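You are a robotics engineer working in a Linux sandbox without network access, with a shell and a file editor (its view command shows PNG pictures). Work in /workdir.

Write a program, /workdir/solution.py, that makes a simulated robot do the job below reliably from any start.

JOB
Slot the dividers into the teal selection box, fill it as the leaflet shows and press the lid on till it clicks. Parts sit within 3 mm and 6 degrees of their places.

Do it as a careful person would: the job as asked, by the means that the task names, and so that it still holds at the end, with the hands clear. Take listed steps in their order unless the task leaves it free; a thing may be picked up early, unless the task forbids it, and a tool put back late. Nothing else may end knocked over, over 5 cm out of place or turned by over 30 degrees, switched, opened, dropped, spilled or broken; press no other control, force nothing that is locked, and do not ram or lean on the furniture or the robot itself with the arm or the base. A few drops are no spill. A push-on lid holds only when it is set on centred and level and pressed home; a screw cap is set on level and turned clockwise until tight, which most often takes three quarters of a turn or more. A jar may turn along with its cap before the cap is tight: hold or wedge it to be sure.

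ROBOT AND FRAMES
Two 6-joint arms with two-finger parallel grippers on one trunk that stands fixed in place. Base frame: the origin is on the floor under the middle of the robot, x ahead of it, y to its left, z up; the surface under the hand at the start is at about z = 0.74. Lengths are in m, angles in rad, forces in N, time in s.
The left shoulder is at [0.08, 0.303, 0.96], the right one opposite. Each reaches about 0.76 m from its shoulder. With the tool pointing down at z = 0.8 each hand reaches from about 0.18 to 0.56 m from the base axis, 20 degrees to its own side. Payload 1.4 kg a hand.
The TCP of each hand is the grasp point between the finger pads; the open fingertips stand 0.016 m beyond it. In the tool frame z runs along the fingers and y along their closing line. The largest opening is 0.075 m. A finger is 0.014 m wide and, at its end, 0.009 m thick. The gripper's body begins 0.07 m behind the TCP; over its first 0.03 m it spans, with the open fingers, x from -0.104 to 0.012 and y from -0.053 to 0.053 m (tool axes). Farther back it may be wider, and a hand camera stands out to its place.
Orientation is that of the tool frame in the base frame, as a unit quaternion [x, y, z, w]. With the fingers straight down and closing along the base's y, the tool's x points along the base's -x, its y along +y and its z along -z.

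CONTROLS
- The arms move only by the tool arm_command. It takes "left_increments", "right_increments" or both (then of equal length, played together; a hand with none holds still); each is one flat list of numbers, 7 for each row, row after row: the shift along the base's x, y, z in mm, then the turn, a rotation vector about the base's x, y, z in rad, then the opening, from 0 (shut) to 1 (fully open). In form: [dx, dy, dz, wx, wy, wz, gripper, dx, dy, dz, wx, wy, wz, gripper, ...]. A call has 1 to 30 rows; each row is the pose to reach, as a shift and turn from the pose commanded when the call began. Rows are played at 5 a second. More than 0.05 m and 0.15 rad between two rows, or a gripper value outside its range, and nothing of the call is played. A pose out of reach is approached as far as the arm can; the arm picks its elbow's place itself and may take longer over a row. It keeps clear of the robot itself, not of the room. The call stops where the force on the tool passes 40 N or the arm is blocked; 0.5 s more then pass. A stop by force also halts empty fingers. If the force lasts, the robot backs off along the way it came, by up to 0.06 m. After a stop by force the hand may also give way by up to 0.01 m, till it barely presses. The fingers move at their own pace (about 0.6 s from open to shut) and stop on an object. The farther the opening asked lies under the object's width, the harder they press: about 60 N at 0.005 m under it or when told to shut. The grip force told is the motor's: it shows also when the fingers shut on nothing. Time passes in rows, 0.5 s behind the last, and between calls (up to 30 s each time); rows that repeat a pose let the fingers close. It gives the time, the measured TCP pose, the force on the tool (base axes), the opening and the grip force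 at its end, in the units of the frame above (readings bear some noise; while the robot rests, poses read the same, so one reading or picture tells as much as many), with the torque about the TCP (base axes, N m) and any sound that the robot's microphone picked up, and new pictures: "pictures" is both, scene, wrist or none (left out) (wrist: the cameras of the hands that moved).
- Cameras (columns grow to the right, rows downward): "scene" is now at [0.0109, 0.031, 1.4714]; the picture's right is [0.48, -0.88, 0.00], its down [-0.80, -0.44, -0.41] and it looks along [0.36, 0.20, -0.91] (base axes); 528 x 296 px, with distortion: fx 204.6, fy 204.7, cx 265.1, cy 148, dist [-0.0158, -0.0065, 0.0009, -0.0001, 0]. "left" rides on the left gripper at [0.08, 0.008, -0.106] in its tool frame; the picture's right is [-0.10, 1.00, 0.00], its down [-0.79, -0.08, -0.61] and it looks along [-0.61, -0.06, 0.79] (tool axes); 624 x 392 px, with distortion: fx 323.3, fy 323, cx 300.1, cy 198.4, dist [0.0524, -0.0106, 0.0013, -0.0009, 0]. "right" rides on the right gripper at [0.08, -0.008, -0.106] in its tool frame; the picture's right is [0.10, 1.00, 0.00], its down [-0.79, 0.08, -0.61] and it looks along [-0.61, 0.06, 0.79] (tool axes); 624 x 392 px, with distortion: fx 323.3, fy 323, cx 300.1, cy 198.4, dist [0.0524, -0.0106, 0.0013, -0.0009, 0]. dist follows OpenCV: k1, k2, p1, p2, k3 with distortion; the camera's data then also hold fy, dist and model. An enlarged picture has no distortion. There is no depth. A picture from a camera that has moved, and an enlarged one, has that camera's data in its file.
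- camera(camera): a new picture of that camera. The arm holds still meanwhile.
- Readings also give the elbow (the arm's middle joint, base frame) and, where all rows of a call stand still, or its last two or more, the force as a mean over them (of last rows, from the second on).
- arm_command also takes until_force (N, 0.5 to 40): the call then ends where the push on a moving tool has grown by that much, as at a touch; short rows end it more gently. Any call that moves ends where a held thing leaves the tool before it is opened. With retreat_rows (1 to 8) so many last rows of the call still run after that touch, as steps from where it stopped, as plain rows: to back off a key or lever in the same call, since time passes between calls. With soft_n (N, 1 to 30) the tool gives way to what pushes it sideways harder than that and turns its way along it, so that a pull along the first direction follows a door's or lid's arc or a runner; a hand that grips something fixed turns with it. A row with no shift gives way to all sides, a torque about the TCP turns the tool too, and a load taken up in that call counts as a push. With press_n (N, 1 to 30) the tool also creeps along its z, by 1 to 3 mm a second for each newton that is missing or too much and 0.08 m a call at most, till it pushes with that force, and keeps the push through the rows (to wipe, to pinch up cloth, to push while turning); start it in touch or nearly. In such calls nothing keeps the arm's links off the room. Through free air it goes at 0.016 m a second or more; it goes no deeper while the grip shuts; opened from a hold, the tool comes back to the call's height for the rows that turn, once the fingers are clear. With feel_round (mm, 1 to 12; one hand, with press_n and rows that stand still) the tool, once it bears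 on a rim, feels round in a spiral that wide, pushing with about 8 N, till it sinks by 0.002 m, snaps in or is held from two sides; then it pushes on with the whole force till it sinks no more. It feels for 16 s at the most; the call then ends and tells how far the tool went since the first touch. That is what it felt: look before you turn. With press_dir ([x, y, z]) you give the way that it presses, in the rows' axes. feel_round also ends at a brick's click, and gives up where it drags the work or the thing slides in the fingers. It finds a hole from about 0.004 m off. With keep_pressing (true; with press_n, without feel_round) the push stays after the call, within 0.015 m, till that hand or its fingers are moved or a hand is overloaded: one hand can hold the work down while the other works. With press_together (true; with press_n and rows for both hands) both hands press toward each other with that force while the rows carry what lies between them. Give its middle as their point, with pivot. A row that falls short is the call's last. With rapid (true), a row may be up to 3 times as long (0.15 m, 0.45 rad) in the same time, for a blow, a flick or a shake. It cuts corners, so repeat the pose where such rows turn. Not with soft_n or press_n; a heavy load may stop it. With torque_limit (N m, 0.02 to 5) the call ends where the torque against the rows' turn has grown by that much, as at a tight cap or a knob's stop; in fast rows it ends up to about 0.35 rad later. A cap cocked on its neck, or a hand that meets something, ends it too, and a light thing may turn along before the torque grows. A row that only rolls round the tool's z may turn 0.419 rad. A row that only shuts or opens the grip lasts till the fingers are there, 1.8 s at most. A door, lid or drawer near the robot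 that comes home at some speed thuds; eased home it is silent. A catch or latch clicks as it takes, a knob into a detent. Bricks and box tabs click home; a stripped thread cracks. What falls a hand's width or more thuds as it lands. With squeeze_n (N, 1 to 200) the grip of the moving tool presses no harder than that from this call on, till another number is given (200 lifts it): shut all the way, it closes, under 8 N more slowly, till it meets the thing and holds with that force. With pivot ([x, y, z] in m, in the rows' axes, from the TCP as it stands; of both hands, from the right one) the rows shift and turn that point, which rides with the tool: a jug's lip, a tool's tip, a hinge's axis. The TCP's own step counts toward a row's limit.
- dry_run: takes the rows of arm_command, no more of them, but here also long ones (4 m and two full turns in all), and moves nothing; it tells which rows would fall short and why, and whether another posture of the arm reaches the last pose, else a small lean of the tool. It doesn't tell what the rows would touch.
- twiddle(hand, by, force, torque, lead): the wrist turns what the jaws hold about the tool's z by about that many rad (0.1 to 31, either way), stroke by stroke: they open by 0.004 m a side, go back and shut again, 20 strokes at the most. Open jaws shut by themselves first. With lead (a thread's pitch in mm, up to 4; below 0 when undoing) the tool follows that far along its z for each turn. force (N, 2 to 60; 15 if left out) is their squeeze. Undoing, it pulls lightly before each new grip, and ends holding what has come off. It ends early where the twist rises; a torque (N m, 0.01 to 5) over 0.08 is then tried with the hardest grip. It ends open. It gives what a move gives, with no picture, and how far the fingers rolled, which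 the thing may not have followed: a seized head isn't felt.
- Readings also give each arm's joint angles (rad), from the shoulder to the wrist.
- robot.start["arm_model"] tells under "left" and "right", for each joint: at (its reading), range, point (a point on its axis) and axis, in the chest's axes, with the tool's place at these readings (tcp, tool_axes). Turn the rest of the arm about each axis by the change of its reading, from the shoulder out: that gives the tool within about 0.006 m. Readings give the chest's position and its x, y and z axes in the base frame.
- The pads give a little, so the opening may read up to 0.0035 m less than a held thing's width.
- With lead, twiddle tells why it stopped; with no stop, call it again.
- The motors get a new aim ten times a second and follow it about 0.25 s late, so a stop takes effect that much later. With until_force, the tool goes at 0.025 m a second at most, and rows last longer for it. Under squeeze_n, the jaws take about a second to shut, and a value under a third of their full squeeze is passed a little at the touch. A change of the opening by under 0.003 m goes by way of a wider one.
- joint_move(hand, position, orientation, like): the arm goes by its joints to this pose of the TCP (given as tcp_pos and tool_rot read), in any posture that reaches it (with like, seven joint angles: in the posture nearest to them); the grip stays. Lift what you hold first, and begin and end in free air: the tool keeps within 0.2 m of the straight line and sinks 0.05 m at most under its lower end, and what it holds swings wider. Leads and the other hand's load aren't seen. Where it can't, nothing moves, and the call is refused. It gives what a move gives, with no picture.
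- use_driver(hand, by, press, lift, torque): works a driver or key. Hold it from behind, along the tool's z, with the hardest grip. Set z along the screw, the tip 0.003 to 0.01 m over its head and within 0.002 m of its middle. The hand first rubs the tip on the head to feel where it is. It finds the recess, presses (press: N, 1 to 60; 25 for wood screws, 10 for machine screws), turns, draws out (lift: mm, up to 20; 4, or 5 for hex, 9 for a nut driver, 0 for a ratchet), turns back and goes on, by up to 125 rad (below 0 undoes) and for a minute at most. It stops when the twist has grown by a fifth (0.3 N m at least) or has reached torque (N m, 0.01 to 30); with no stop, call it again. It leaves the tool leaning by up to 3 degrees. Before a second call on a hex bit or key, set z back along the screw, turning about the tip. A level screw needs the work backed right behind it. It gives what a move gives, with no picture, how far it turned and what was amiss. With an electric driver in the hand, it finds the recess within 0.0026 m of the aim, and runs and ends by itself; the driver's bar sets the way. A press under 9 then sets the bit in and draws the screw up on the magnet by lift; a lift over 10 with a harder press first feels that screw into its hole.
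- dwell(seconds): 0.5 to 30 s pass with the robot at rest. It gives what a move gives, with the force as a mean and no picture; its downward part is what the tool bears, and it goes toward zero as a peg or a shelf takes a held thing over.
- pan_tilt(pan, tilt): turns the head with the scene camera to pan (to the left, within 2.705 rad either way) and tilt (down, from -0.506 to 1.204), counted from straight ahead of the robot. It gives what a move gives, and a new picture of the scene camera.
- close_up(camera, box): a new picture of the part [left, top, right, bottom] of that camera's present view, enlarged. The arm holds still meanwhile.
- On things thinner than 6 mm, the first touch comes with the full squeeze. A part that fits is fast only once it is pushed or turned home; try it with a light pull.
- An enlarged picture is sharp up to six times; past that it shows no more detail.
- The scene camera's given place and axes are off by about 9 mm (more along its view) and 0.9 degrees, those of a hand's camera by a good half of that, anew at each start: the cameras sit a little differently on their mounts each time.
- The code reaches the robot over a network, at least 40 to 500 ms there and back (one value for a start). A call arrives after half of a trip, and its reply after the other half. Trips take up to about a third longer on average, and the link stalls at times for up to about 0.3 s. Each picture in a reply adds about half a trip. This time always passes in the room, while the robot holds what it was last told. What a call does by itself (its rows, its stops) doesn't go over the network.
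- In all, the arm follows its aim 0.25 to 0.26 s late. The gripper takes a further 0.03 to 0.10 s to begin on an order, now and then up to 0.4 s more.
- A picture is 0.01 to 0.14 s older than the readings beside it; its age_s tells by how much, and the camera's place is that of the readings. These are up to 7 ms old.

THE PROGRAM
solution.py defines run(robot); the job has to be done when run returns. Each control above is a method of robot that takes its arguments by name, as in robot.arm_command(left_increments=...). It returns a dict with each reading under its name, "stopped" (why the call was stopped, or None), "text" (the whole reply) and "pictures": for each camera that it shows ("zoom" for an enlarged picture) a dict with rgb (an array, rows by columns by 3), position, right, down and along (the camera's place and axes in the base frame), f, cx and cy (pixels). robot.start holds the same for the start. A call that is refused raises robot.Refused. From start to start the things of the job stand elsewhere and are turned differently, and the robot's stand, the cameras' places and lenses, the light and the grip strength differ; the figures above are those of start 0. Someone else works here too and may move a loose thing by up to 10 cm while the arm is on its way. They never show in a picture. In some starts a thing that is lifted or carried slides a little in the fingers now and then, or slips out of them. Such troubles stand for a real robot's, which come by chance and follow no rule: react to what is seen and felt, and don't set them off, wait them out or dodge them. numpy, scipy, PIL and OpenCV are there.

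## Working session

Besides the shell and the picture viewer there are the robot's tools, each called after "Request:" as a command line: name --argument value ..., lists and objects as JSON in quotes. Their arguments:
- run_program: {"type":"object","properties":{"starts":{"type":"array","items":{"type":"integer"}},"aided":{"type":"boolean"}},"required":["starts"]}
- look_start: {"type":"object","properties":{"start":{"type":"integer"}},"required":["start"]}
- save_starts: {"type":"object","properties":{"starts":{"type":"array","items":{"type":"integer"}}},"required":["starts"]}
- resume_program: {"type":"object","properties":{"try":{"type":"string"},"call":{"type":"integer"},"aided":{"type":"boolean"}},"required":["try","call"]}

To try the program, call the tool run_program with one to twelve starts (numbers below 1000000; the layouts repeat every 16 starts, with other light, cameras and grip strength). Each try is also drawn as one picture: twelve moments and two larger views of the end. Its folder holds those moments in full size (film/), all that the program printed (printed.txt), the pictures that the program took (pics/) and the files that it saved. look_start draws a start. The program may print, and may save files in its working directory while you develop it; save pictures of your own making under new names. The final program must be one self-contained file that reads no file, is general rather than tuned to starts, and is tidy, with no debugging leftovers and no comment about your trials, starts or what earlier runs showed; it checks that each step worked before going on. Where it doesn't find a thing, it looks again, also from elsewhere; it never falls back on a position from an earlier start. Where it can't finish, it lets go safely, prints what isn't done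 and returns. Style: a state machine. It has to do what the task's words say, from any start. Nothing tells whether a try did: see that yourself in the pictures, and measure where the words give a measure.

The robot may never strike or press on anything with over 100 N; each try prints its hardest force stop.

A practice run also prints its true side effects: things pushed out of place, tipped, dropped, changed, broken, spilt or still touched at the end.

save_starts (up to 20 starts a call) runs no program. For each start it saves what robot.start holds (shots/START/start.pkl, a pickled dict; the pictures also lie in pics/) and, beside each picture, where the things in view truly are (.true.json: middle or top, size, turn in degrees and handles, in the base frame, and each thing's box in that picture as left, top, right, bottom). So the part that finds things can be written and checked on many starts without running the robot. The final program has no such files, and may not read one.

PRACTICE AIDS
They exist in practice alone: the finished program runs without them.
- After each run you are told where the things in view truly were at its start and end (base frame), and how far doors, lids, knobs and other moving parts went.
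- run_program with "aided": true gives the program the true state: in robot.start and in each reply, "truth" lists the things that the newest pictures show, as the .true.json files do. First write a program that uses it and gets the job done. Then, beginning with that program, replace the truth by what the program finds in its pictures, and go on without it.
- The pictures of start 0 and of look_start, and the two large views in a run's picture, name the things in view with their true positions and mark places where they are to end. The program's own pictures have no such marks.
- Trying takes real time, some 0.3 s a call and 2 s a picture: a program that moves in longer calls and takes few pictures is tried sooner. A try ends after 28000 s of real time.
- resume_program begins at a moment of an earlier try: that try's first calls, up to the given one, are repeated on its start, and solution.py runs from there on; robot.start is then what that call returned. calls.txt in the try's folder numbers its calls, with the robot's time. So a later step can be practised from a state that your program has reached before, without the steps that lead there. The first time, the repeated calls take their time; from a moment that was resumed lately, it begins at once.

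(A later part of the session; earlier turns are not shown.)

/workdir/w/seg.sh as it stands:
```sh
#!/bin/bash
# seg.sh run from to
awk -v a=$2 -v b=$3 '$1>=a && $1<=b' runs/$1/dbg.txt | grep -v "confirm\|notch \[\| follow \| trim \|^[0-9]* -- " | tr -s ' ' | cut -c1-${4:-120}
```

```bash
cd /workdir; w/seg.sh 049_start236 520 556 130; echo; w/seg.sh 049_start245 428 470 130; echo;  w/seg.sh 049_start247 485 520 130
```

```text
520 aim [-1.4 -0.9 1.4 2.9 4.7 -0.2] share 1.00 s 0.5
520 miss [ -3.2 1.7 -6.9 -0. 10. -16.5]
528 last look [-1.1 0.9 0.1 0.2 0.5 -0. ] share 0.88
529 clasp 26.1/36.8
530 clasp 26.1/37.3
530 grasp off [ 3. 0. 0.5 12.8 8. 2.1] width 26.1 37.3
532 seek held [-1.6 0. 1. 1. 3. -0. ] share 1.00 n 21 w 26.1
532 square lid -2.1 deg, 25.8
535 seek held [-9.1 0. 8.2 -0.2 79.3 0. ] share 0.52 n 11 w 26.1
535 box right [-2.7 -2.3 -0.1 -4.3 7.7 0.9] share 0.62 n 56 s 3.0
535 align [ -43.5 -28.1 20. -109.7 229.6 -1.4]
535 RECOVER 26.1 [381.1 -62.9 839.5]
539 seek held [ 0.8 0. -0.9 0.2 -0.7 0. ] share 0.57 n 12 w 26.1
539 square lid 9.8 deg, 21.2
542 seek held [-2.2 -0.1 -0. -7.7 3.1 0. ] share 0.62 n 13 w 26.1
542 box right [ 0.5 -2.1 -0.7 -1.6 1.6 -3.2] share 0.69 n 67 s 2.1
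542 align [-44.5 -6.2 16.2 -43.4 205.3 14.3]
542 RECOVER 26.1 [359.5 -62.5 836.6]
546 seek held [-0.1 -0.1 0.1 -5.9 1.5 0. ] share 0.62 n 13 w 26.1
546 square lid 16.0 deg, 3.4
549 seek held [-0.4 -0.1 0.4 -7.2 1.3 0. ] share 0.67 n 14 w 26.3
549 box right [ 0.9 -0.9 -0. 1. -0.6 -1. ] share 0.78 n 58 s 1.8
549 align [-44.4 0.7 18.9 -27.2 210.3 3.9]
549 RECOVER 26.3 [352.4 -62.1 838.5]
552 PUT BACK

431 seek held [ 0.1 0. -0.1 -1.5 -0.5 0. ] share 1.00 n 22 w 26.0
431 box right [ 0.6 -0.1 -0.2 0.5 -0.9 1.6] share 0.81 n 66 s 1.0
431 align [-0.1 0.4 -4.7 4.8 -4.9 -0.4]
433 seek held [-0.1 0. 0.1 1.2 -2.9 -0. ] share 1.00 n 22 w 26.0
433 box right [ 0.7 -0.1 0.6 0.6 -1.1 3.4] share 0.91 n 75 s 1.5
433 lid near [ 0.3 -0.6 10.3 -3.2 -3.3 -1.3]
437 lid trimmed [-0.5 0. 10.3 5.6 -6.2 -1.7]
439 pressed [ 5.2 -0.8 1.4 -6. -34.6 1.4] False
439 RECOVER 26.0 [387.1 83.3 810.1]
444 seek held [ 1.6 0.2 -1.6 11. 17.7 0. ] share 1.00 n 22 w 26.0
444 square lid 3.6 deg, 22.6
447 seek held [ 0. 0.1 0.1 3.5 10.7 -0. ] share 1.00 n 22 w 26.0
447 box right [ 0.1 -0.3 -0.4 -1.1 0.5 1.2] share 0.72 n 60 s 0.6
447 align [ 0. -0.5 0.4 -0.3 8.7 -2.2]
449 seek held [-0.2 0. 0.3 -0.6 10.1 -0. ] share 1.00 n 22 w 26.0
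449 box right [ 0.7 -0.5 -0.3 -0.6 0.1 0.1] share 0.86 n 71 s 1.1
449 lid near [ 1.6 -0.1 12. 2.2 5.7 1.1]
454 lid trimmed [-0.6 0.1 12. 2.9 13.4 -1.8]
456 pressed [ 4.2 -0.6 5.2 -1.9 -23.4 1.8] False
456 RECOVER 26.0 [386.6 80.9 814.8]
461 seek held [-0.7 0. 0.6 0.7 2.7 0. ] share 1.00 n 22 w 26.0
461 square lid -2.6 deg, 27.3
464 seek held [-0.2 -0. 0.1 -1. 2.6 0. ] share 1.00 n 22 w 26.0
464 box right [-0.6 -0. -0.5 -0.5 1.7 2. ] share 0.86 n 71 s 0.9
464 align [ 0.8 0.3 0.3 -9. 1. 3. ]
468 seek held [-0.1 0. 0.1 -1.2 1.6 0. ] share 1.00 n 22 w 26.0
468 box right [ 1.4 0.2 1.1 2.3 -2.3 0.1] share 0.82 n 68 s 3.4
468 align [-0.3 0.9 0.3 -6.8 5.9 -1.3]
470 seek held [-0.1 -0. 0.1 -1.2 4.8 0. ] share 1.00 n 22 w 26.0
470 box right [-0.3 -0.6 -1. -1.8 1.9 1.1] share 0.89 n 72 s 1.4
470 lid near [ 2.6 0.3 9.3 -2. 3.8 2.5]

485 aim [-0.5 0. 0.2 2.4 -0.9 -0.1] share 1.00 s 0.2
485 miss [ -1.3 -3.3 -3.1 -12.8 8.8 -5.9]
490 last look [ 1.9 -1.3 0.5 -0.3 -0.7 0. ] share 1.00
491 clasp 25.8/36.9
492 clasp 25.8/36.4
492 grasp off [ 1.4 -0. 1.5 2.4 -8.8 -2.1] width 25.8 36.4
494 seek held [ 0.4 0.1 -0.5 6.4 -1.7 -0. ] share 1.00 n 21 w 25.8
494 square lid -0.5 deg, 52.6
497 seek held [ 0.4 -0.1 -2. -4.8 158.7 0.4] share 0.95 n 20 w 25.8
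497 box right [-1.4 -0.9 -0.4 -1.9 4. -1.7] share 0.75 n 57 s 1.3
497 align [ -1.2 -3.6 -1.5 -12.6 158.2 -0.5]
497 RECOVER 25.8 [ 339. -115.4 829.5]
501 seek held [-0. -0. 0. -1.3 -1.4 -0. ] share 1.00 n 21 w 25.8
501 square lid 11.9 deg, 26.4
504 seek held [-0.1 0. 0.1 -0.9 -2.4 0. ] share 0.95 n 20 w 25.8
504 box right [-0.2 -1. 0.2 -2.3 0.3 -2.5] share 1.00 n 79 s 1.2
504 align [-2.5 2.8 -3.7 15. 8.9 -5.9]
509 seek held [ 0.1 -0. -0.2 -0.9 -0.8 0. ] share 0.95 n 20 w 25.8
509 box right [ 1.3 0.4 0. 2.7 -2.2 -4. ] share 1.00 n 80 s 2.2
509 align [-0.5 1.1 -2.4 8.5 0.3 5.6]
513 seek held [ 0. -0. 0. -0.1 0.2 0. ] share 0.95 n 20 w 25.8
513 box right [ 0.2 -0.7 -0. -1.1 -0.3 -3. ] share 1.00 n 80 s 1.4
513 align [ 0.1 -0.2 -2.3 3. 1.2 0.4]
515 seek held [-0.3 0. 0.3 -0.1 -3.6 0. ] share 0.90 n 19 w 25.8
515 box right [-0. -0.3 -0. -0.4 0.2 -1.6] share 0.97 n 76 s 0.5
515 lid near [-1.6 2.1 7.4 12. 4. 0.8]
519 lid trimmed [ 0. -0.3 7.3 2.2 -2.7 0.9]
```

```bash
cd /workdir; grep "placed\|nudge\|lowered\|== " runs/049_start238/dbg.txt | grep -v " -- " | tr -s ' ' | awk '$1>195 && $1<330 || $1>640' | cut -c1-110; echo; grep "placed pis" runs/049_start247/dbg.txt | tr -s ' '
```

```text
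196 lowered [-2.4 -0.5 1.4 -5.3 11.3 -1. ] [-1. 0.9 2.6]
199 lowered [-0.8 0.6 2. -5.1 -1.9 3.1] [ 1.4 -2.4 -0.2]
202 lowered [-1. -0.3 2. -9.6 -4.5 2.1] [-4. 3.7 0.5]
205 lowered [ -0.2 -0.1 2.3 -11.2 -9.4 1.2] [ 1.9 -2. 0. ]
210 placed raspber [0. 0.] world [-1.8 -3. ] -0.3 deg share 0.94
216 nudge [ 1.3 0. 4.8 3.9 -5.5 -1.3] [1.9 0.3 3.6]
221 nudged [-0.8 0.9 -1.7 -9.5 8.7 3.9] [-1.6 0.4 0.6]
224 placed raspber [0. 0.] world [-1.5 -2.9] -0.5 deg share 0.99
228 nudge [-0.2 0.3 3.8 -0.4 -1.1 -0.1] [-2.7 2.6 5.1]
232 nudged [-1.3 0.4 -1.4 -9.9 11.4 5.6] [-1.4 -0.6 0.1]
235 placed raspber [0. 0.] world [-1. -1.5] -0.5 deg share 1.00
235 == 5 toffee brownie left [407.9 254.5 773.9] yaw -85>-90 pitch 0.6
252 lowered [-2.3 4. 0.7 15.8 8.6 11.8] [0.2 0.7 3.5]
259 lowered [ 0.5 -2.3 3.5 -21.2 -12.5 -5.6] [-2.9 4.5 -0.7]
266 lowered [ -0.4 -0.3 2.6 -12.6 -4.9 6.5] [ 1. -1.3 0. ]
271 placed toffee [ 0. -52.3] world [-2. -2.] -0.2 deg share 0.78
276 nudge [ 2.1 0.9 5.6 2.4 -13. -1.7] [-2.6 3.4 3.9]
279 nudged [-1. 0.4 -0.6 -5.9 2.2 2.5] [-1.1 1.1 -0.3]
282 placed toffee [ 0. -52.3] world [-1.7 -2.4] -0.5 deg share 0.86
286 nudge [ 0.1 1.5 5.1 2.3 -7.3 1.9] [-4.4 5.8 5.6]
290 nudged [-0.7 0.5 -0.2 -2.9 4.4 2.1] [-2.4 2.5 0.5]
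293 placed toffee [ 0. -52.3] world [-2. -2.1] -0.4 deg share 0.75
299 nudge [-0.9 4.3 5. 15.1 2.3 8.8] [0.4 0.4 4.5]
303 nudged [-1.2 0.4 -1.4 -0. -0.9 2.6] [-4.7 4. 0.1]
306 placed toffee [ 0. -52.3] world [-1.8 -2.1] -0.3 deg share 0.83
314 nudge [-0.2 0.7 4.5 2.2 -2.1 -0.5] [-0.9 1.6 4.7]
320 nudged [-0.6 1.7 -1.1 -2.9 -1.7 -2.8] [-2.4 1.8 -0.1]
323 placed toffee [ 0. -52.3] world [-2. -1.5] -0.3 deg share 0.86
323 == 6 toffee brownie left [501.1 194.9 775.8] yaw 29>0 pitch 0.6
642 lowered [-0.4 -1. 0.5 -9.1 6.8 -0.4] [-0.9 0.3 -0.1]
645 lowered [ 0.4 0.3 0.5 -1.3 1.4 -0.6] [-1.9 1.7 -1.3]
650 placed pistach [-52.3 52.3] world [ 0.7 -0.5] -0.2 deg share 0.87
653 placed raspber [0. 0.] world [-0.3 -2. ] -0.6 deg share 0.99
653 placed toffee [ 0. -52.3] world [-2.1 -2.7] 0.1 deg share 0.82
656 placed toffee [ 0. -52.3] world [-2.2 -1.9] -0.6 deg share 0.93
662 nudge [ 1.8 0.5 4.4 5. -11.4 1.7] [0.7 0.4 4.1]
664 nudged [-0.6 0.7 -0.8 -2.8 1.9 3.5] [ 0. -1.4 -0.3]
667 placed toffee [ 0. -52.3] world [-1.9 -2. ] -0.8 deg share 0.86
672 nudge [ 0.7 1.8 3.8 6.9 -2.7 6.4] [-0.7 0.8 4.6]
677 nudged [-1.6 0.3 -1.4 0.5 -0.3 -0.7] [-3.3 1.8 -1. ]
680 placed toffee [ 0. -52.3] world [-1.9 -2. ] -0.5 deg share 0.82
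684 nudge [ 0.6 1.7 3.7 7.5 -3.9 1.5] [ 1. -0.3 3.3]
689 nudged [-1.3 0.7 -1.3 0.9 -3.2 -1.6] [-1. 0. -0.4]
692 placed toffee [ 0. -52.3] world [-1.8 -2. ] -0.5 deg share 0.83
696 nudge [ 0.8 1.1 4.8 4.1 -4.5 0.6] [ 1.2 -0.7 4.8]
700 nudged [-1. 0. -1.3 5.5 -2.6 -1.9] [-3.5 2.7 0.5]
703 placed toffee [ 0. -52.3] world [-2.2 -1.7] -0.7 deg share 0.82
706 placed toffee [52.3 0. ] world [-0.1 -3. ] 0.4 deg share 1.00
709 placed toffee [52.3 0. ] world [-0.7 -1.9] -0.6 deg share 0.96
715 nudge [ 1.8 -0.2 4.3 -4.8 -5.5 -0.6] [1.2 0.1 3.5]
719 nudged [-1. -0.4 -1.7 -0.4 -3.2 6.9] [ 0.2 -1. 0.1]
722 placed toffee [52.3 0. ] world [-0.6 -1.9] -0.2 deg share 0.97
726 nudge [ 1.4 -0.4 4.8 -8.4 -6.4 1.7] [-1. 1.9 4.1]
729 nudged [-0.5 0.6 -0.1 -5.9 -1.4 2.4] [-3.3 4.9 0.1]
732 placed toffee [52.3 0. ] world [-0.7 -1.6] -0.5 deg share 0.96
736 nudge [ 0.9 -0.7 4.4 -5.4 -2.9 0.6] [-0.5 0.5 3.8]
742 nudged [-1. 0.4 -0.8 1.8 2.7 -1.9] [ 0.3 -0.9 0.2]
745 placed toffee [52.3 0. ] world [-1. -1.5] -0.2 deg share 0.96
749 nudge [ 1.7 -0.6 4.1 -9. -7.8 2.6] [-0.7 0.5 4.9]
751 nudged [-1.1 0.5 -1.3 -6.8 -6.7 3.9] [-5. 5.9 0.7]
754 placed toffee [52.3 0. ] world [-0.8 -1.3] -0.1 deg share 0.97
757 placed toffee [-52.3 0. ] world [-1.5 -0.6] -0.2 deg share 0.97
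757 placed toffee [ 0. 52.3] world [0.6 0.9] 0.1 deg share 0.88
757 placed pistach [ 52.3 -52.3] world [ 0.6 -0.5] -0.3 deg share 1.00
757 placed pistach [-52.3 -52.3] world [0.2 0.3] 0.0 deg share 1.00
757 placed pistach [52.3 52.3] world [ 0.6 -0. ] 0.2 deg share 1.00
757 placed pistach [-52.3 52.3] world [ 0.4 -0.5] -0.4 deg share 1.00
757 == 13 lid right [ 508.3 -356.7 773.5] yaw 87>91 pitch 0.0
784 placed lid [0. 0.] world [ 0.3 -0.3] 0.0 deg share 1.00
787 placed lid [0. 0.] world [-0.7 -0. ] 0.0 deg share 1.00

397 placed pistach [ 52.3 -52.3] world [-0.5 0.9] 0.2 deg share 1.00
418 placed pistach [-52.3 -52.3] world [ 0.1 -1. ] 0.4 deg share 1.00
451 placed pistach [52.3 52.3] world [-0.9 -0.4] -0.1 deg share 0.83
478 placed pistach [-52.3 52.3] world [-1.1 -0.2] -0.3 deg share 1.00
481 placed pistach [ 52.3 -52.3] world [0.2 1.3] 0.2 deg share 1.00
481 placed pistach [-52.3 -52.3] world [ 0. -0.4] 0.5 deg share 1.00
481 placed pistach [52.3 52.3] world [-0.5 0.3] 0.1 deg share 1.00
481 placed pistach [-52.3 52.3] world [-1.2 -0.3] -0.2 deg share 1.00
```

```bash
cd /workdir && ls && wc -l s/*.py && cat build.sh final.sh res.sh
```

```text
build.sh
dbg.txt
final.sh
final_046.py
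pics
res.sh
runs
s
s_bak_025
s_bak_028
s_bak_030
s_bak_035
s_bak_042
s_bak_045
shots
solution.py
start0
w
    92 s/a_geo.py
   184 s/b_view.py
   340 s/c2_find.py
    91 s/c_parts.py
   320 s/d_arm.py
   793 s/e_job.py
    29 s/x1.py
    17 s/x10.py
    21 s/x11.py
    26 s/x12.py
    12 s/x13.py
    45 s/x14.py
     3 s/x15.py
    22 s/x16.py
    36 s/x2.py
    18 s/x3.py
    27 s/x4.py
     9 s/x5.py
    35 s/x6.py
     8 s/x7.py
    28 s/x8.py
    23 s/x9.py
    48 s/x_common.py
    71 s/y_dbg.py
  2298 total
#!/bin/bash
# build.sh [extra files]: dev build with debugging
cd /workdir/s; cat a_geo.py b_view.py c_parts.py c2_find.py d_arm.py y_dbg.py "$@" > ../solution.py
#!/bin/bash
# final.sh: the program without its debugging
cd /workdir/s
python3 - <<'P'
import re
parts=[open(f).read().strip('\n') for f in ('a_geo.py','b_view.py','c_parts.py','c2_find.py','d_arm.py','e_job.py')]
lines=[l for l in '\n\n\n'.join(parts).split('\n') if '#DBG' not in l]
open('/workdir/solution.py','w').write('\n'.join(lines).rstrip('\n')+'\n')
P
cd /workdir; python3 w/lint.py; grep -n -i "dbg\|pickle\|open(" solution.py; wc -l solution.py
#!/bin/bash
# res.sh RUN CALL [extra.py]: build a solution that goes on from a saved state
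cd /workdir; ./build.sh e_job.py $3
cat >> solution.py <<P

def run(robot):
    robot = Counted(robot); DBG['call'] = $2
    job = dbg_resume(robot, '/workdir/runs/$1/state$(printf %03d $2).pkl')
    dbg_run(job, job.choose)
P
```

```bash
cd /workdir && cat s/d_arm.py
```

```text
# ---------------------------------------------------------------- the arms

JOINTS = [0, 1, 3, 4, 5, 6]
FRICTION = np.array([8.5, 26, 23, 24, 20, 15]) * 1e-3
BACKLASH = np.array([3, 1, 0, 2, 3, 1.6]) * 1e-3
WANDER = 2.5e-3
PLATE_EDGE, PLATE_TOP = 0.171, 0.856


class Halted(Exception):
    """The robot stopped a move before its end."""


def hand_parts(opening):
    """Points that outline the fingers, the gripper's body, the wrist and the camera, in the tool's frame."""
    def block(xs, ys, zs):
        return np.array([[x, y, z] for x in xs for y in ys for z in zs]) * MM

    half = opening / 2 / MM
    fingers = [np.concatenate([block((7, -8 - 0.9 * (16 - z)), (side * half, side * (half + 3 + 0.38 * (16 - z))), [z])
                               for z in range(16, -71, -8)]) for side in (-1, 1)]
    body = min(half + 35, 53)
    return fingers + [block((12, -104), (-body, body), (-75, -105)),
                      block((-6, -82), (-36, 36), (-105, -230)),
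                      block((66, 108), (-26, 26), (-94, -138)),
                      np.r_[block([88], (-16, 16), [-120]), block([0], (-16, 16), [-200])]]


BULK = np.clip(np.concatenate(hand_parts(60 * MM)), [-1, -58 * MM, -1], [1, 58 * MM, 1])


def clearance(T):
    """How far a hand at a pose keeps from the plate that carries the arms."""
    points = apply(T, BULK)
    return np.min(points[points[:, 2] < PLATE_TOP, 0], initial=1.0) - PLATE_EDGE


class Chain:
    """An arm's kinematics as the motors read them."""

    def __init__(self, start, side):
        model, chest = start["arm_model"][side], np.array(start["chest position"])
        self.home = np.array(model["at"])[JOINTS]
        self.points = np.array(model["point"])[JOINTS] + chest
        self.axes = unit(np.array(model["axis"], float)[JOINTS])
        self.limits = np.array(model["range"])[JOINTS]
        self.tool = frame(model["tcp"] + chest, Rotation.from_matrix(np.array(model["tool_axes"]).T).as_matrix())

    def forward(self, q):
        """The tool's pose and its Jacobian."""
        R, p, axes, points = np.eye(3), np.zeros(3), [], []
        for axis, point, angle in zip(self.axes, self.points, q - self.home):
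            axes.append(R @ axis)
            points.append(R @ point + p)
            R = R @ turn(axis * angle)
            p = points[-1] - R @ point
        T = frame(p, R) @ self.tool
        return T, np.vstack([np.cross(axes, T[:3, 3] - points).T, np.transpose(axes)])

    def seed(self, T):
        heading = np.arctan2(*(T[1::-1, 3] - self.points[0, 1::-1]))
        return np.array([heading, 1.0, 1.2, 0.9, np.pi / 2, wrap(heading - np.arctan2(-T[0, 1], T[1, 1]))])

    def solve(self, T, q=None):
        q = self.seed(T) if q is None else q.copy()
        for _ in range(25):
            F, J = self.forward(q)
            miss = np.r_[T[:3, 3] - F[:3, 3], turn_vector(T[:3, :3] @ F[:3, :3].T)]
            if np.abs(miss).max() < 1e-5:
                break
            step = np.linalg.solve(J.T @ J + 1e-5 * np.eye(6), J.T @ miss)
            q += step * min(1, 0.4 / np.abs(step).max())
        return np.r_[q[:5], wrap(q[5])]


class Arm:
    """One arm. A Kalman filter, fed by the hand's camera, tells where the tool truly is for a
    reading. Moves lead each joint by its friction and droop, which are learnt on the way."""

    def __init__(self, robot, side):
        self.robot, self.side = robot, side
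        self.chain = Chain(robot.start, side)
        self.leads = np.array([-FRICTION, FRICTION])
        self.read(robot.start)
        self.aim = None
        self.opening = FULL_OPENING
        self.sense = np.zeros(6)
        tool = frame(robot.start[side + "_tcp_pos"], Rotation.from_quat(robot.start[side + "_tool_rot"]).as_matrix())
        self.mount = inverse(tool) @ View(robot.start["pictures"][side]).pose
        # Errors: joint zeros, their passing part, backlash, droop, the arm's foot and the tool.
        self.errors = np.r_[np.zeros(12), -BACKLASH, np.zeros(18)]
        self.doubt = spread([0.03] * 6, [WANDER] * 6, [0.0015] * 6, [0.03] * 6,
                            [0.015] * 3, [0.025] * 3, [0.002] * 3, [0.01] * 3)
        self.last_look = self.q

    def read(self, reply):
        self.q = np.array(reply[self.side + "_joint angles"])[JOINTS]
        self.width = reply[self.side + "_grip_width"]
        self.pinch = reply[self.side + "_finger_force"]
        self.torque = np.array(reply[self.side + "_ft_torque"])
        self.heard = reply.get("text", "")
        self.force = np.array(reply[self.side + "_contact_force"])  #DBG

    # -- where the tool truly is

    def model(self, q, sense):
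        """The tool's true pose at a reading, and its derivative by the errors."""
        lever = self.chain.forward(q)[1][2]
        terms = np.hstack([np.eye(6), np.eye(6), np.diag(sense), np.diag(lever)])
        T, J = self.chain.forward(q + terms @ self.errors[:24])
        foot = self.chain.points[0]
        T = frame(foot) @ from_twist(self.errors[24:30]) @ frame(-foot) @ T @ from_twist(self.errors[30:])
        by_foot = np.eye(6)
        by_foot[:3, 3:] = -skew(T[:3, 3] - foot)
        return T, np.hstack([J @ terms, by_foot, np.kron(np.eye(2), T[:3, :3])])

    @property
    def pose(self):
        return self.model(self.q, self.sense)[0]

    def joints_for(self, T, sense=np.zeros(6), q=None, rounds=3):
        q = self.chain.solve(T) if q is None else q
        for _ in range(rounds):
            q = self.chain.solve(T @ inverse(self.model(q, sense)[0]) @ self.chain.forward(q)[0], q)
        return q

    def strain(self, T):
        """A cost for a pose, which grows as the elbow stretches and is infinite out of reach."""
        q = self.joints_for(T, rounds=1)
        slack = np.min([q - self.chain.limits[:, 0], self.chain.limits[:, 1] - q])
        miss = np.abs(to_twist(inverse(T) @ self.model(q, np.zeros(6))[0])).max()
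        if miss > 0.015 or slack < 0.06 or q[2] < 0.7 or clearance(self.chain.forward(q)[0]) < 0:
            return np.inf
        return 1.2 * max(0.0, 1.15 - q[2]) + 3 * max(0.0, 0.9 - q[2])

    def reaches(self, T):
        return self.strain(T) < np.inf

    # -- seeing

    def look(self):
        view = View(self.robot.camera(camera=self.side)["pictures"][self.side])
        view.reading = (self.q, self.sense.copy())
        view.pose = self.pose @ self.mount
        self.hide_hand(view, self.width)
        return view

    def hide_hand(self, view, width):
        view.hidden[:] = 0
        eye = inverse(self.mount)
        edges = finger_edges(width)
        for finger in (edges[:3], edges[3:]):
            points = np.concatenate([edge.points for edge in finger])
            inner = np.c_[np.full(2, FINGER_FRONT * MM), np.full(2, points[-1, 1]), [FINGER_TIP, -0.05]]
            base = [FINGER_FRONT * MM, points[-1, 1] + np.sign(points[-1, 1]) * 34 * MM, -0.07]
            for part in (points[points[:, 2] > -0.008], np.r_[points[points[:, 2] < 0.0], [base]]):
                view.hide(apply(eye, np.r_[part, inner]), 4)
        view.hidden[int(0.8 * view.size[1]):] = 1

    def hide_in(self, view):
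        """Mark this hand in another camera's view."""
        for points in hand_parts(self.width):
            view.hide(apply(inverse(view.pose) @ self.pose, points), 2)

    def find_mount(self, views):
        """Place the camera on the hand by the open fingers' outline in the mean of some pictures."""
        mean = View({**views[0].picture, "rgb": np.mean([view.rgb for view in views], 0)})
        mean.hidden[int(0.79 * mean.size[1]):] = 1
        edges = finger_edges(FULL_OPENING)
        points = np.concatenate([e.points for e in edges])
        side = np.concatenate([e.outward[:, 1] for e in edges])
        slope = cv2.Sobel(cv2.GaussianBlur(mean.rgb.mean(2), (0, 0), 2), cv2.CV_32F, 1, 0)
        shifts = np.stack(np.meshgrid(*[steps_to(24 * MM, 1.5 * MM)] * 3), -1).reshape(-1, 3)
        eye = inverse(self.mount)
        uv = mean.project(apply(eye, points + shifts[:, None]))
        votes = np.clip(map_coordinates(slope, [uv[..., 1], uv[..., 0]], order=0, mode="nearest") * side, -20, 60)
        guesses = [eye @ frame(shift) for shift in shifts[np.argsort(-votes.sum(1))[:5]]]
        fit = best_fit(mean, lambda _: edges, eye, spread([6 * MM] * 3, [0.008] * 3), guesses, (6, 4, 2.5, 2))
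        dbg("mount", self.side, fit.shift * 1000, "share %.2f" % fit.share)  #DBG
        if fit.share > 0.7:
            self.mount = inverse(fit.T)
        return fit.share > 0.7

    def measure(self, view, pose, model, free, least, guesses=(None,), reaches=REACHES):
        """Fit a thing that is expected at `pose`, give or take the covariance `free`.
        A good fit also corrects the arm's errors. Returns the thing's pose, or None."""
        q, sense = view.reading
        fade = np.ones(36)
        fade[6:12] = np.exp(-np.linalg.norm(q - self.last_look) / 0.3)
        self.errors, self.last_look = self.errors * fade, q
        self.doubt = self.doubt * np.outer(fade, fade) + np.diag(1 - fade ** 2) * WANDER ** 2
        tool, H = self.model(q, sense)
        carry = np.eye(6)
        carry[:3, 3:] = -skew(pose[:3, 3] - tool[:3, 3])
        H = np.kron(np.eye(2), pose[:3, :3].T) @ carry @ H
        doubt = H @ self.doubt @ H.T + free + spread([0.15 * MM] * 3, [0.0015] * 3)
        fit = best_fit(view, model, inverse(tool @ self.mount) @ pose, doubt, guesses, reaches)
        self.last_fit = fit  #DBG
        if fit.share < least or fit.surprise > 8:
            return None
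        gain = self.doubt @ H.T @ np.linalg.inv(doubt)
        self.errors = self.errors - gain @ fit.shift
        self.doubt = self.doubt - gain @ (doubt - fit.doubt) @ gain.T
        view.pose = self.model(q, sense)[0] @ self.mount
        return pose @ from_twist(free @ np.linalg.solve(doubt, fit.shift))

    # -- moving

    def resync(self):
        """Command the pose that is read, so that the commanded pose is known again."""
        self.aim = self.chain.forward(self.q)[0]
        with suppress(self.robot.Refused):
            self.read(self.robot.joint_move(hand=self.side, position=self.aim[:3, 3].tolist(),
                                            orientation=Rotation.from_matrix(self.aim[:3, :3]).as_quat().tolist(),
                                            like=np.insert(self.q, 2, 0).tolist()))

    def play(self, aims, opening=None, **options):
        """Play joint aims, one a row."""
        if opening is not None:
            self.opening = opening
        if self.aim is None:
            self.resync()
        rows, last = [], self.aim
        for q in aims:
            T = self.chain.forward(q)[0]
            T[0, 3] -= min(clearance(T), 0.0)
            shift, spin = T[:3, 3] - last[:3, 3], turn_vector(T[:3, :3] @ last[:3, :3].T)
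            parts = int(max(np.linalg.norm(shift) / 0.048, np.linalg.norm(spin) / 0.145)) + 1
            for part in np.arange(1, parts + 1) / parts:
                rows.append(frame(last[:3, 3] + shift * part, turn(spin * part) @ last[:3, :3]))
            last = T
        for first in range(0, len(rows), 30):
            batch = rows[first:first + 30]
            numbers = [np.r_[(T[:3, 3] - self.aim[:3, 3]) / MM, turn_vector(T[:3, :3] @ self.aim[:3, :3].T),
                             np.clip(self.opening / FULL_OPENING, 0, 1)] for T in batch]
            reply = self.robot.arm_command(**{self.side + "_increments": np.ravel(numbers).tolist()},
                                           pictures="none", **options)
            self.read(reply)
            self.aim = batch[-1]
            dbg_reply(self, reply)  #DBG
            if reply["stopped"] or "approached as far" in reply["text"]:
                self.aim = None
                raise Halted(reply["stopped"] or "out of reach")

    def lead(self, sense):
        """By how much the aims must lead the readings for the joints to slide in a sense."""
        return self.leads.mean(0) + sense * np.ptp(self.leads, axis=0) / 2

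    def follow(self, path, rate, hold=1, **options):
        """Make the joints follow a path of readings; learn at a rate from where they end."""
        path = np.array(path)
        steps = gaussian_filter1d(np.diff(np.r_[[self.q], path], axis=0), 0.8, axis=0, mode="nearest")
        senses = np.clip(steps * len(path) / 0.002, -1, 1)
        for sense in senses:
            self.sense = np.where(np.abs(sense) > 0.9, np.sign(sense), self.sense)
        aims = list(path + self.lead(senses))
        self.play(aims + aims[-1:] * hold, **options)
        nominal = np.array([-FRICTION, FRICTION])
        self.leads += rate * (path[-1] - self.q) * (senses[-1] * [[-1], [1]] > 0.9)
        self.leads = nominal + np.clip(self.leads - nominal, -0.9 * FRICTION, 0.9 * FRICTION)
        dbg("follow", self.side, (self.q - path[-1]) * 1000, "leads", np.round(self.leads * 1000).astype(int).tolist(), lvl=3)  #DBG

    def go(self, T, pace=0.03, **options):
        """Move to a true pose, to within a few millimetres. The joints turn evenly, and so does the height change."""
        goal = self.joints_for(T)
        ends = [self.chain.forward(q)[0] for q in (self.q, goal)]
        count = int(max(np.linalg.norm(ends[1][:3, 3] - ends[0][:3, 3]), np.abs(goal - self.q).max() / 3) / pace) + 2
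        path = []
        for part in np.arange(1, count + 1) / count:
            part = (part + np.sin(np.pi * part / 2) ** 2) / 2
            q = self.q + (goal - self.q) * part
            between = self.chain.forward(q)[0]
            between[2, 3] = ends[0][2, 3] + (ends[1][2, 3] - ends[0][2, 3]) * part
            path.append(self.chain.solve(between, q))
        self.follow(path, 0.3, **options)

    def line(self, T, pace=0.003, rate=0.6, **options):
        """Move the tool slowly along a straight line to a true pose."""
        start = self.pose
        gap = to_twist(inverse(start) @ T)
        count = int(max(np.linalg.norm(gap[:3]), 0.1 * np.linalg.norm(gap[3:])) / pace) + 2
        change = self.joints_for(T, self.sense, self.q) - self.q
        sense = np.where(np.abs(change) > 0.004, np.sign(change), self.sense)
        path, q = [], self.q
        for part in np.arange(1, count + 1) / count:
            q = self.joints_for(start @ from_twist(gap * part), sense, q, rounds=2)
            path.append(q)
        self.follow(path, rate, **options)

    def trim(self, T, within=0.5 * MM, most=20 * MM):
        """Take up a small miss in x, y and heading with the wrist, whose joints slip in the finest steps."""
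        for attempt in range(6):
            pose, J = self.model(self.q, self.sense)
            miss = np.r_[(T - pose)[:2, 3], turn_vector(T[:3, :3] @ pose[:3, :3].T)[2]]
            dbg("trim", miss * 1000, lvl=3)  #DBG
            if not within * (1 + attempt / 5) < np.linalg.norm(miss * [1, 1, 0.07]) < most:
                break
            step = np.r_[0, 0, 0, np.linalg.solve(J[np.ix_([0, 1, 5], [3, 4, 5])], miss)]
            sense = np.where(np.abs(step) > 0.0015, np.sign(step), self.sense)
            step = (step - self.errors[12:18] * (sense - self.sense)) * (np.abs(step) > 0.0015)
            self.follow([self.q + np.sign(step) * np.maximum(0.85 * np.abs(step), 0.002)], 0.7, hold=2)

    def grip(self, opening, rows=4, **options):
        """Work the fingers, or press, with the joints at ease."""
        self.play([self.q + self.lead(0)] * rows, opening, **options)

    def clasp(self, grip):
        """Close the fingers, and wait till they rest on what is between them."""
        for attempt in range(7):
            before = self.width
            with suppress(Halted):
                self.grip(grip.stop, 3, squeeze_n=grip.squeeze + 0.15 * max(0, attempt - 1))
                dbg("clasp %.1f/%.1f" % (self.width * 1000, self.pinch), lvl=2)  #DBG
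                if abs(self.width - before) < 0.4 * MM and self.width < grip.most:
                    return

    def holds(self, grip):
        return grip.least < self.width < grip.most + 3 * MM and (self.width > grip.stop + 1.5 * MM or self.pinch > 1.5)
```

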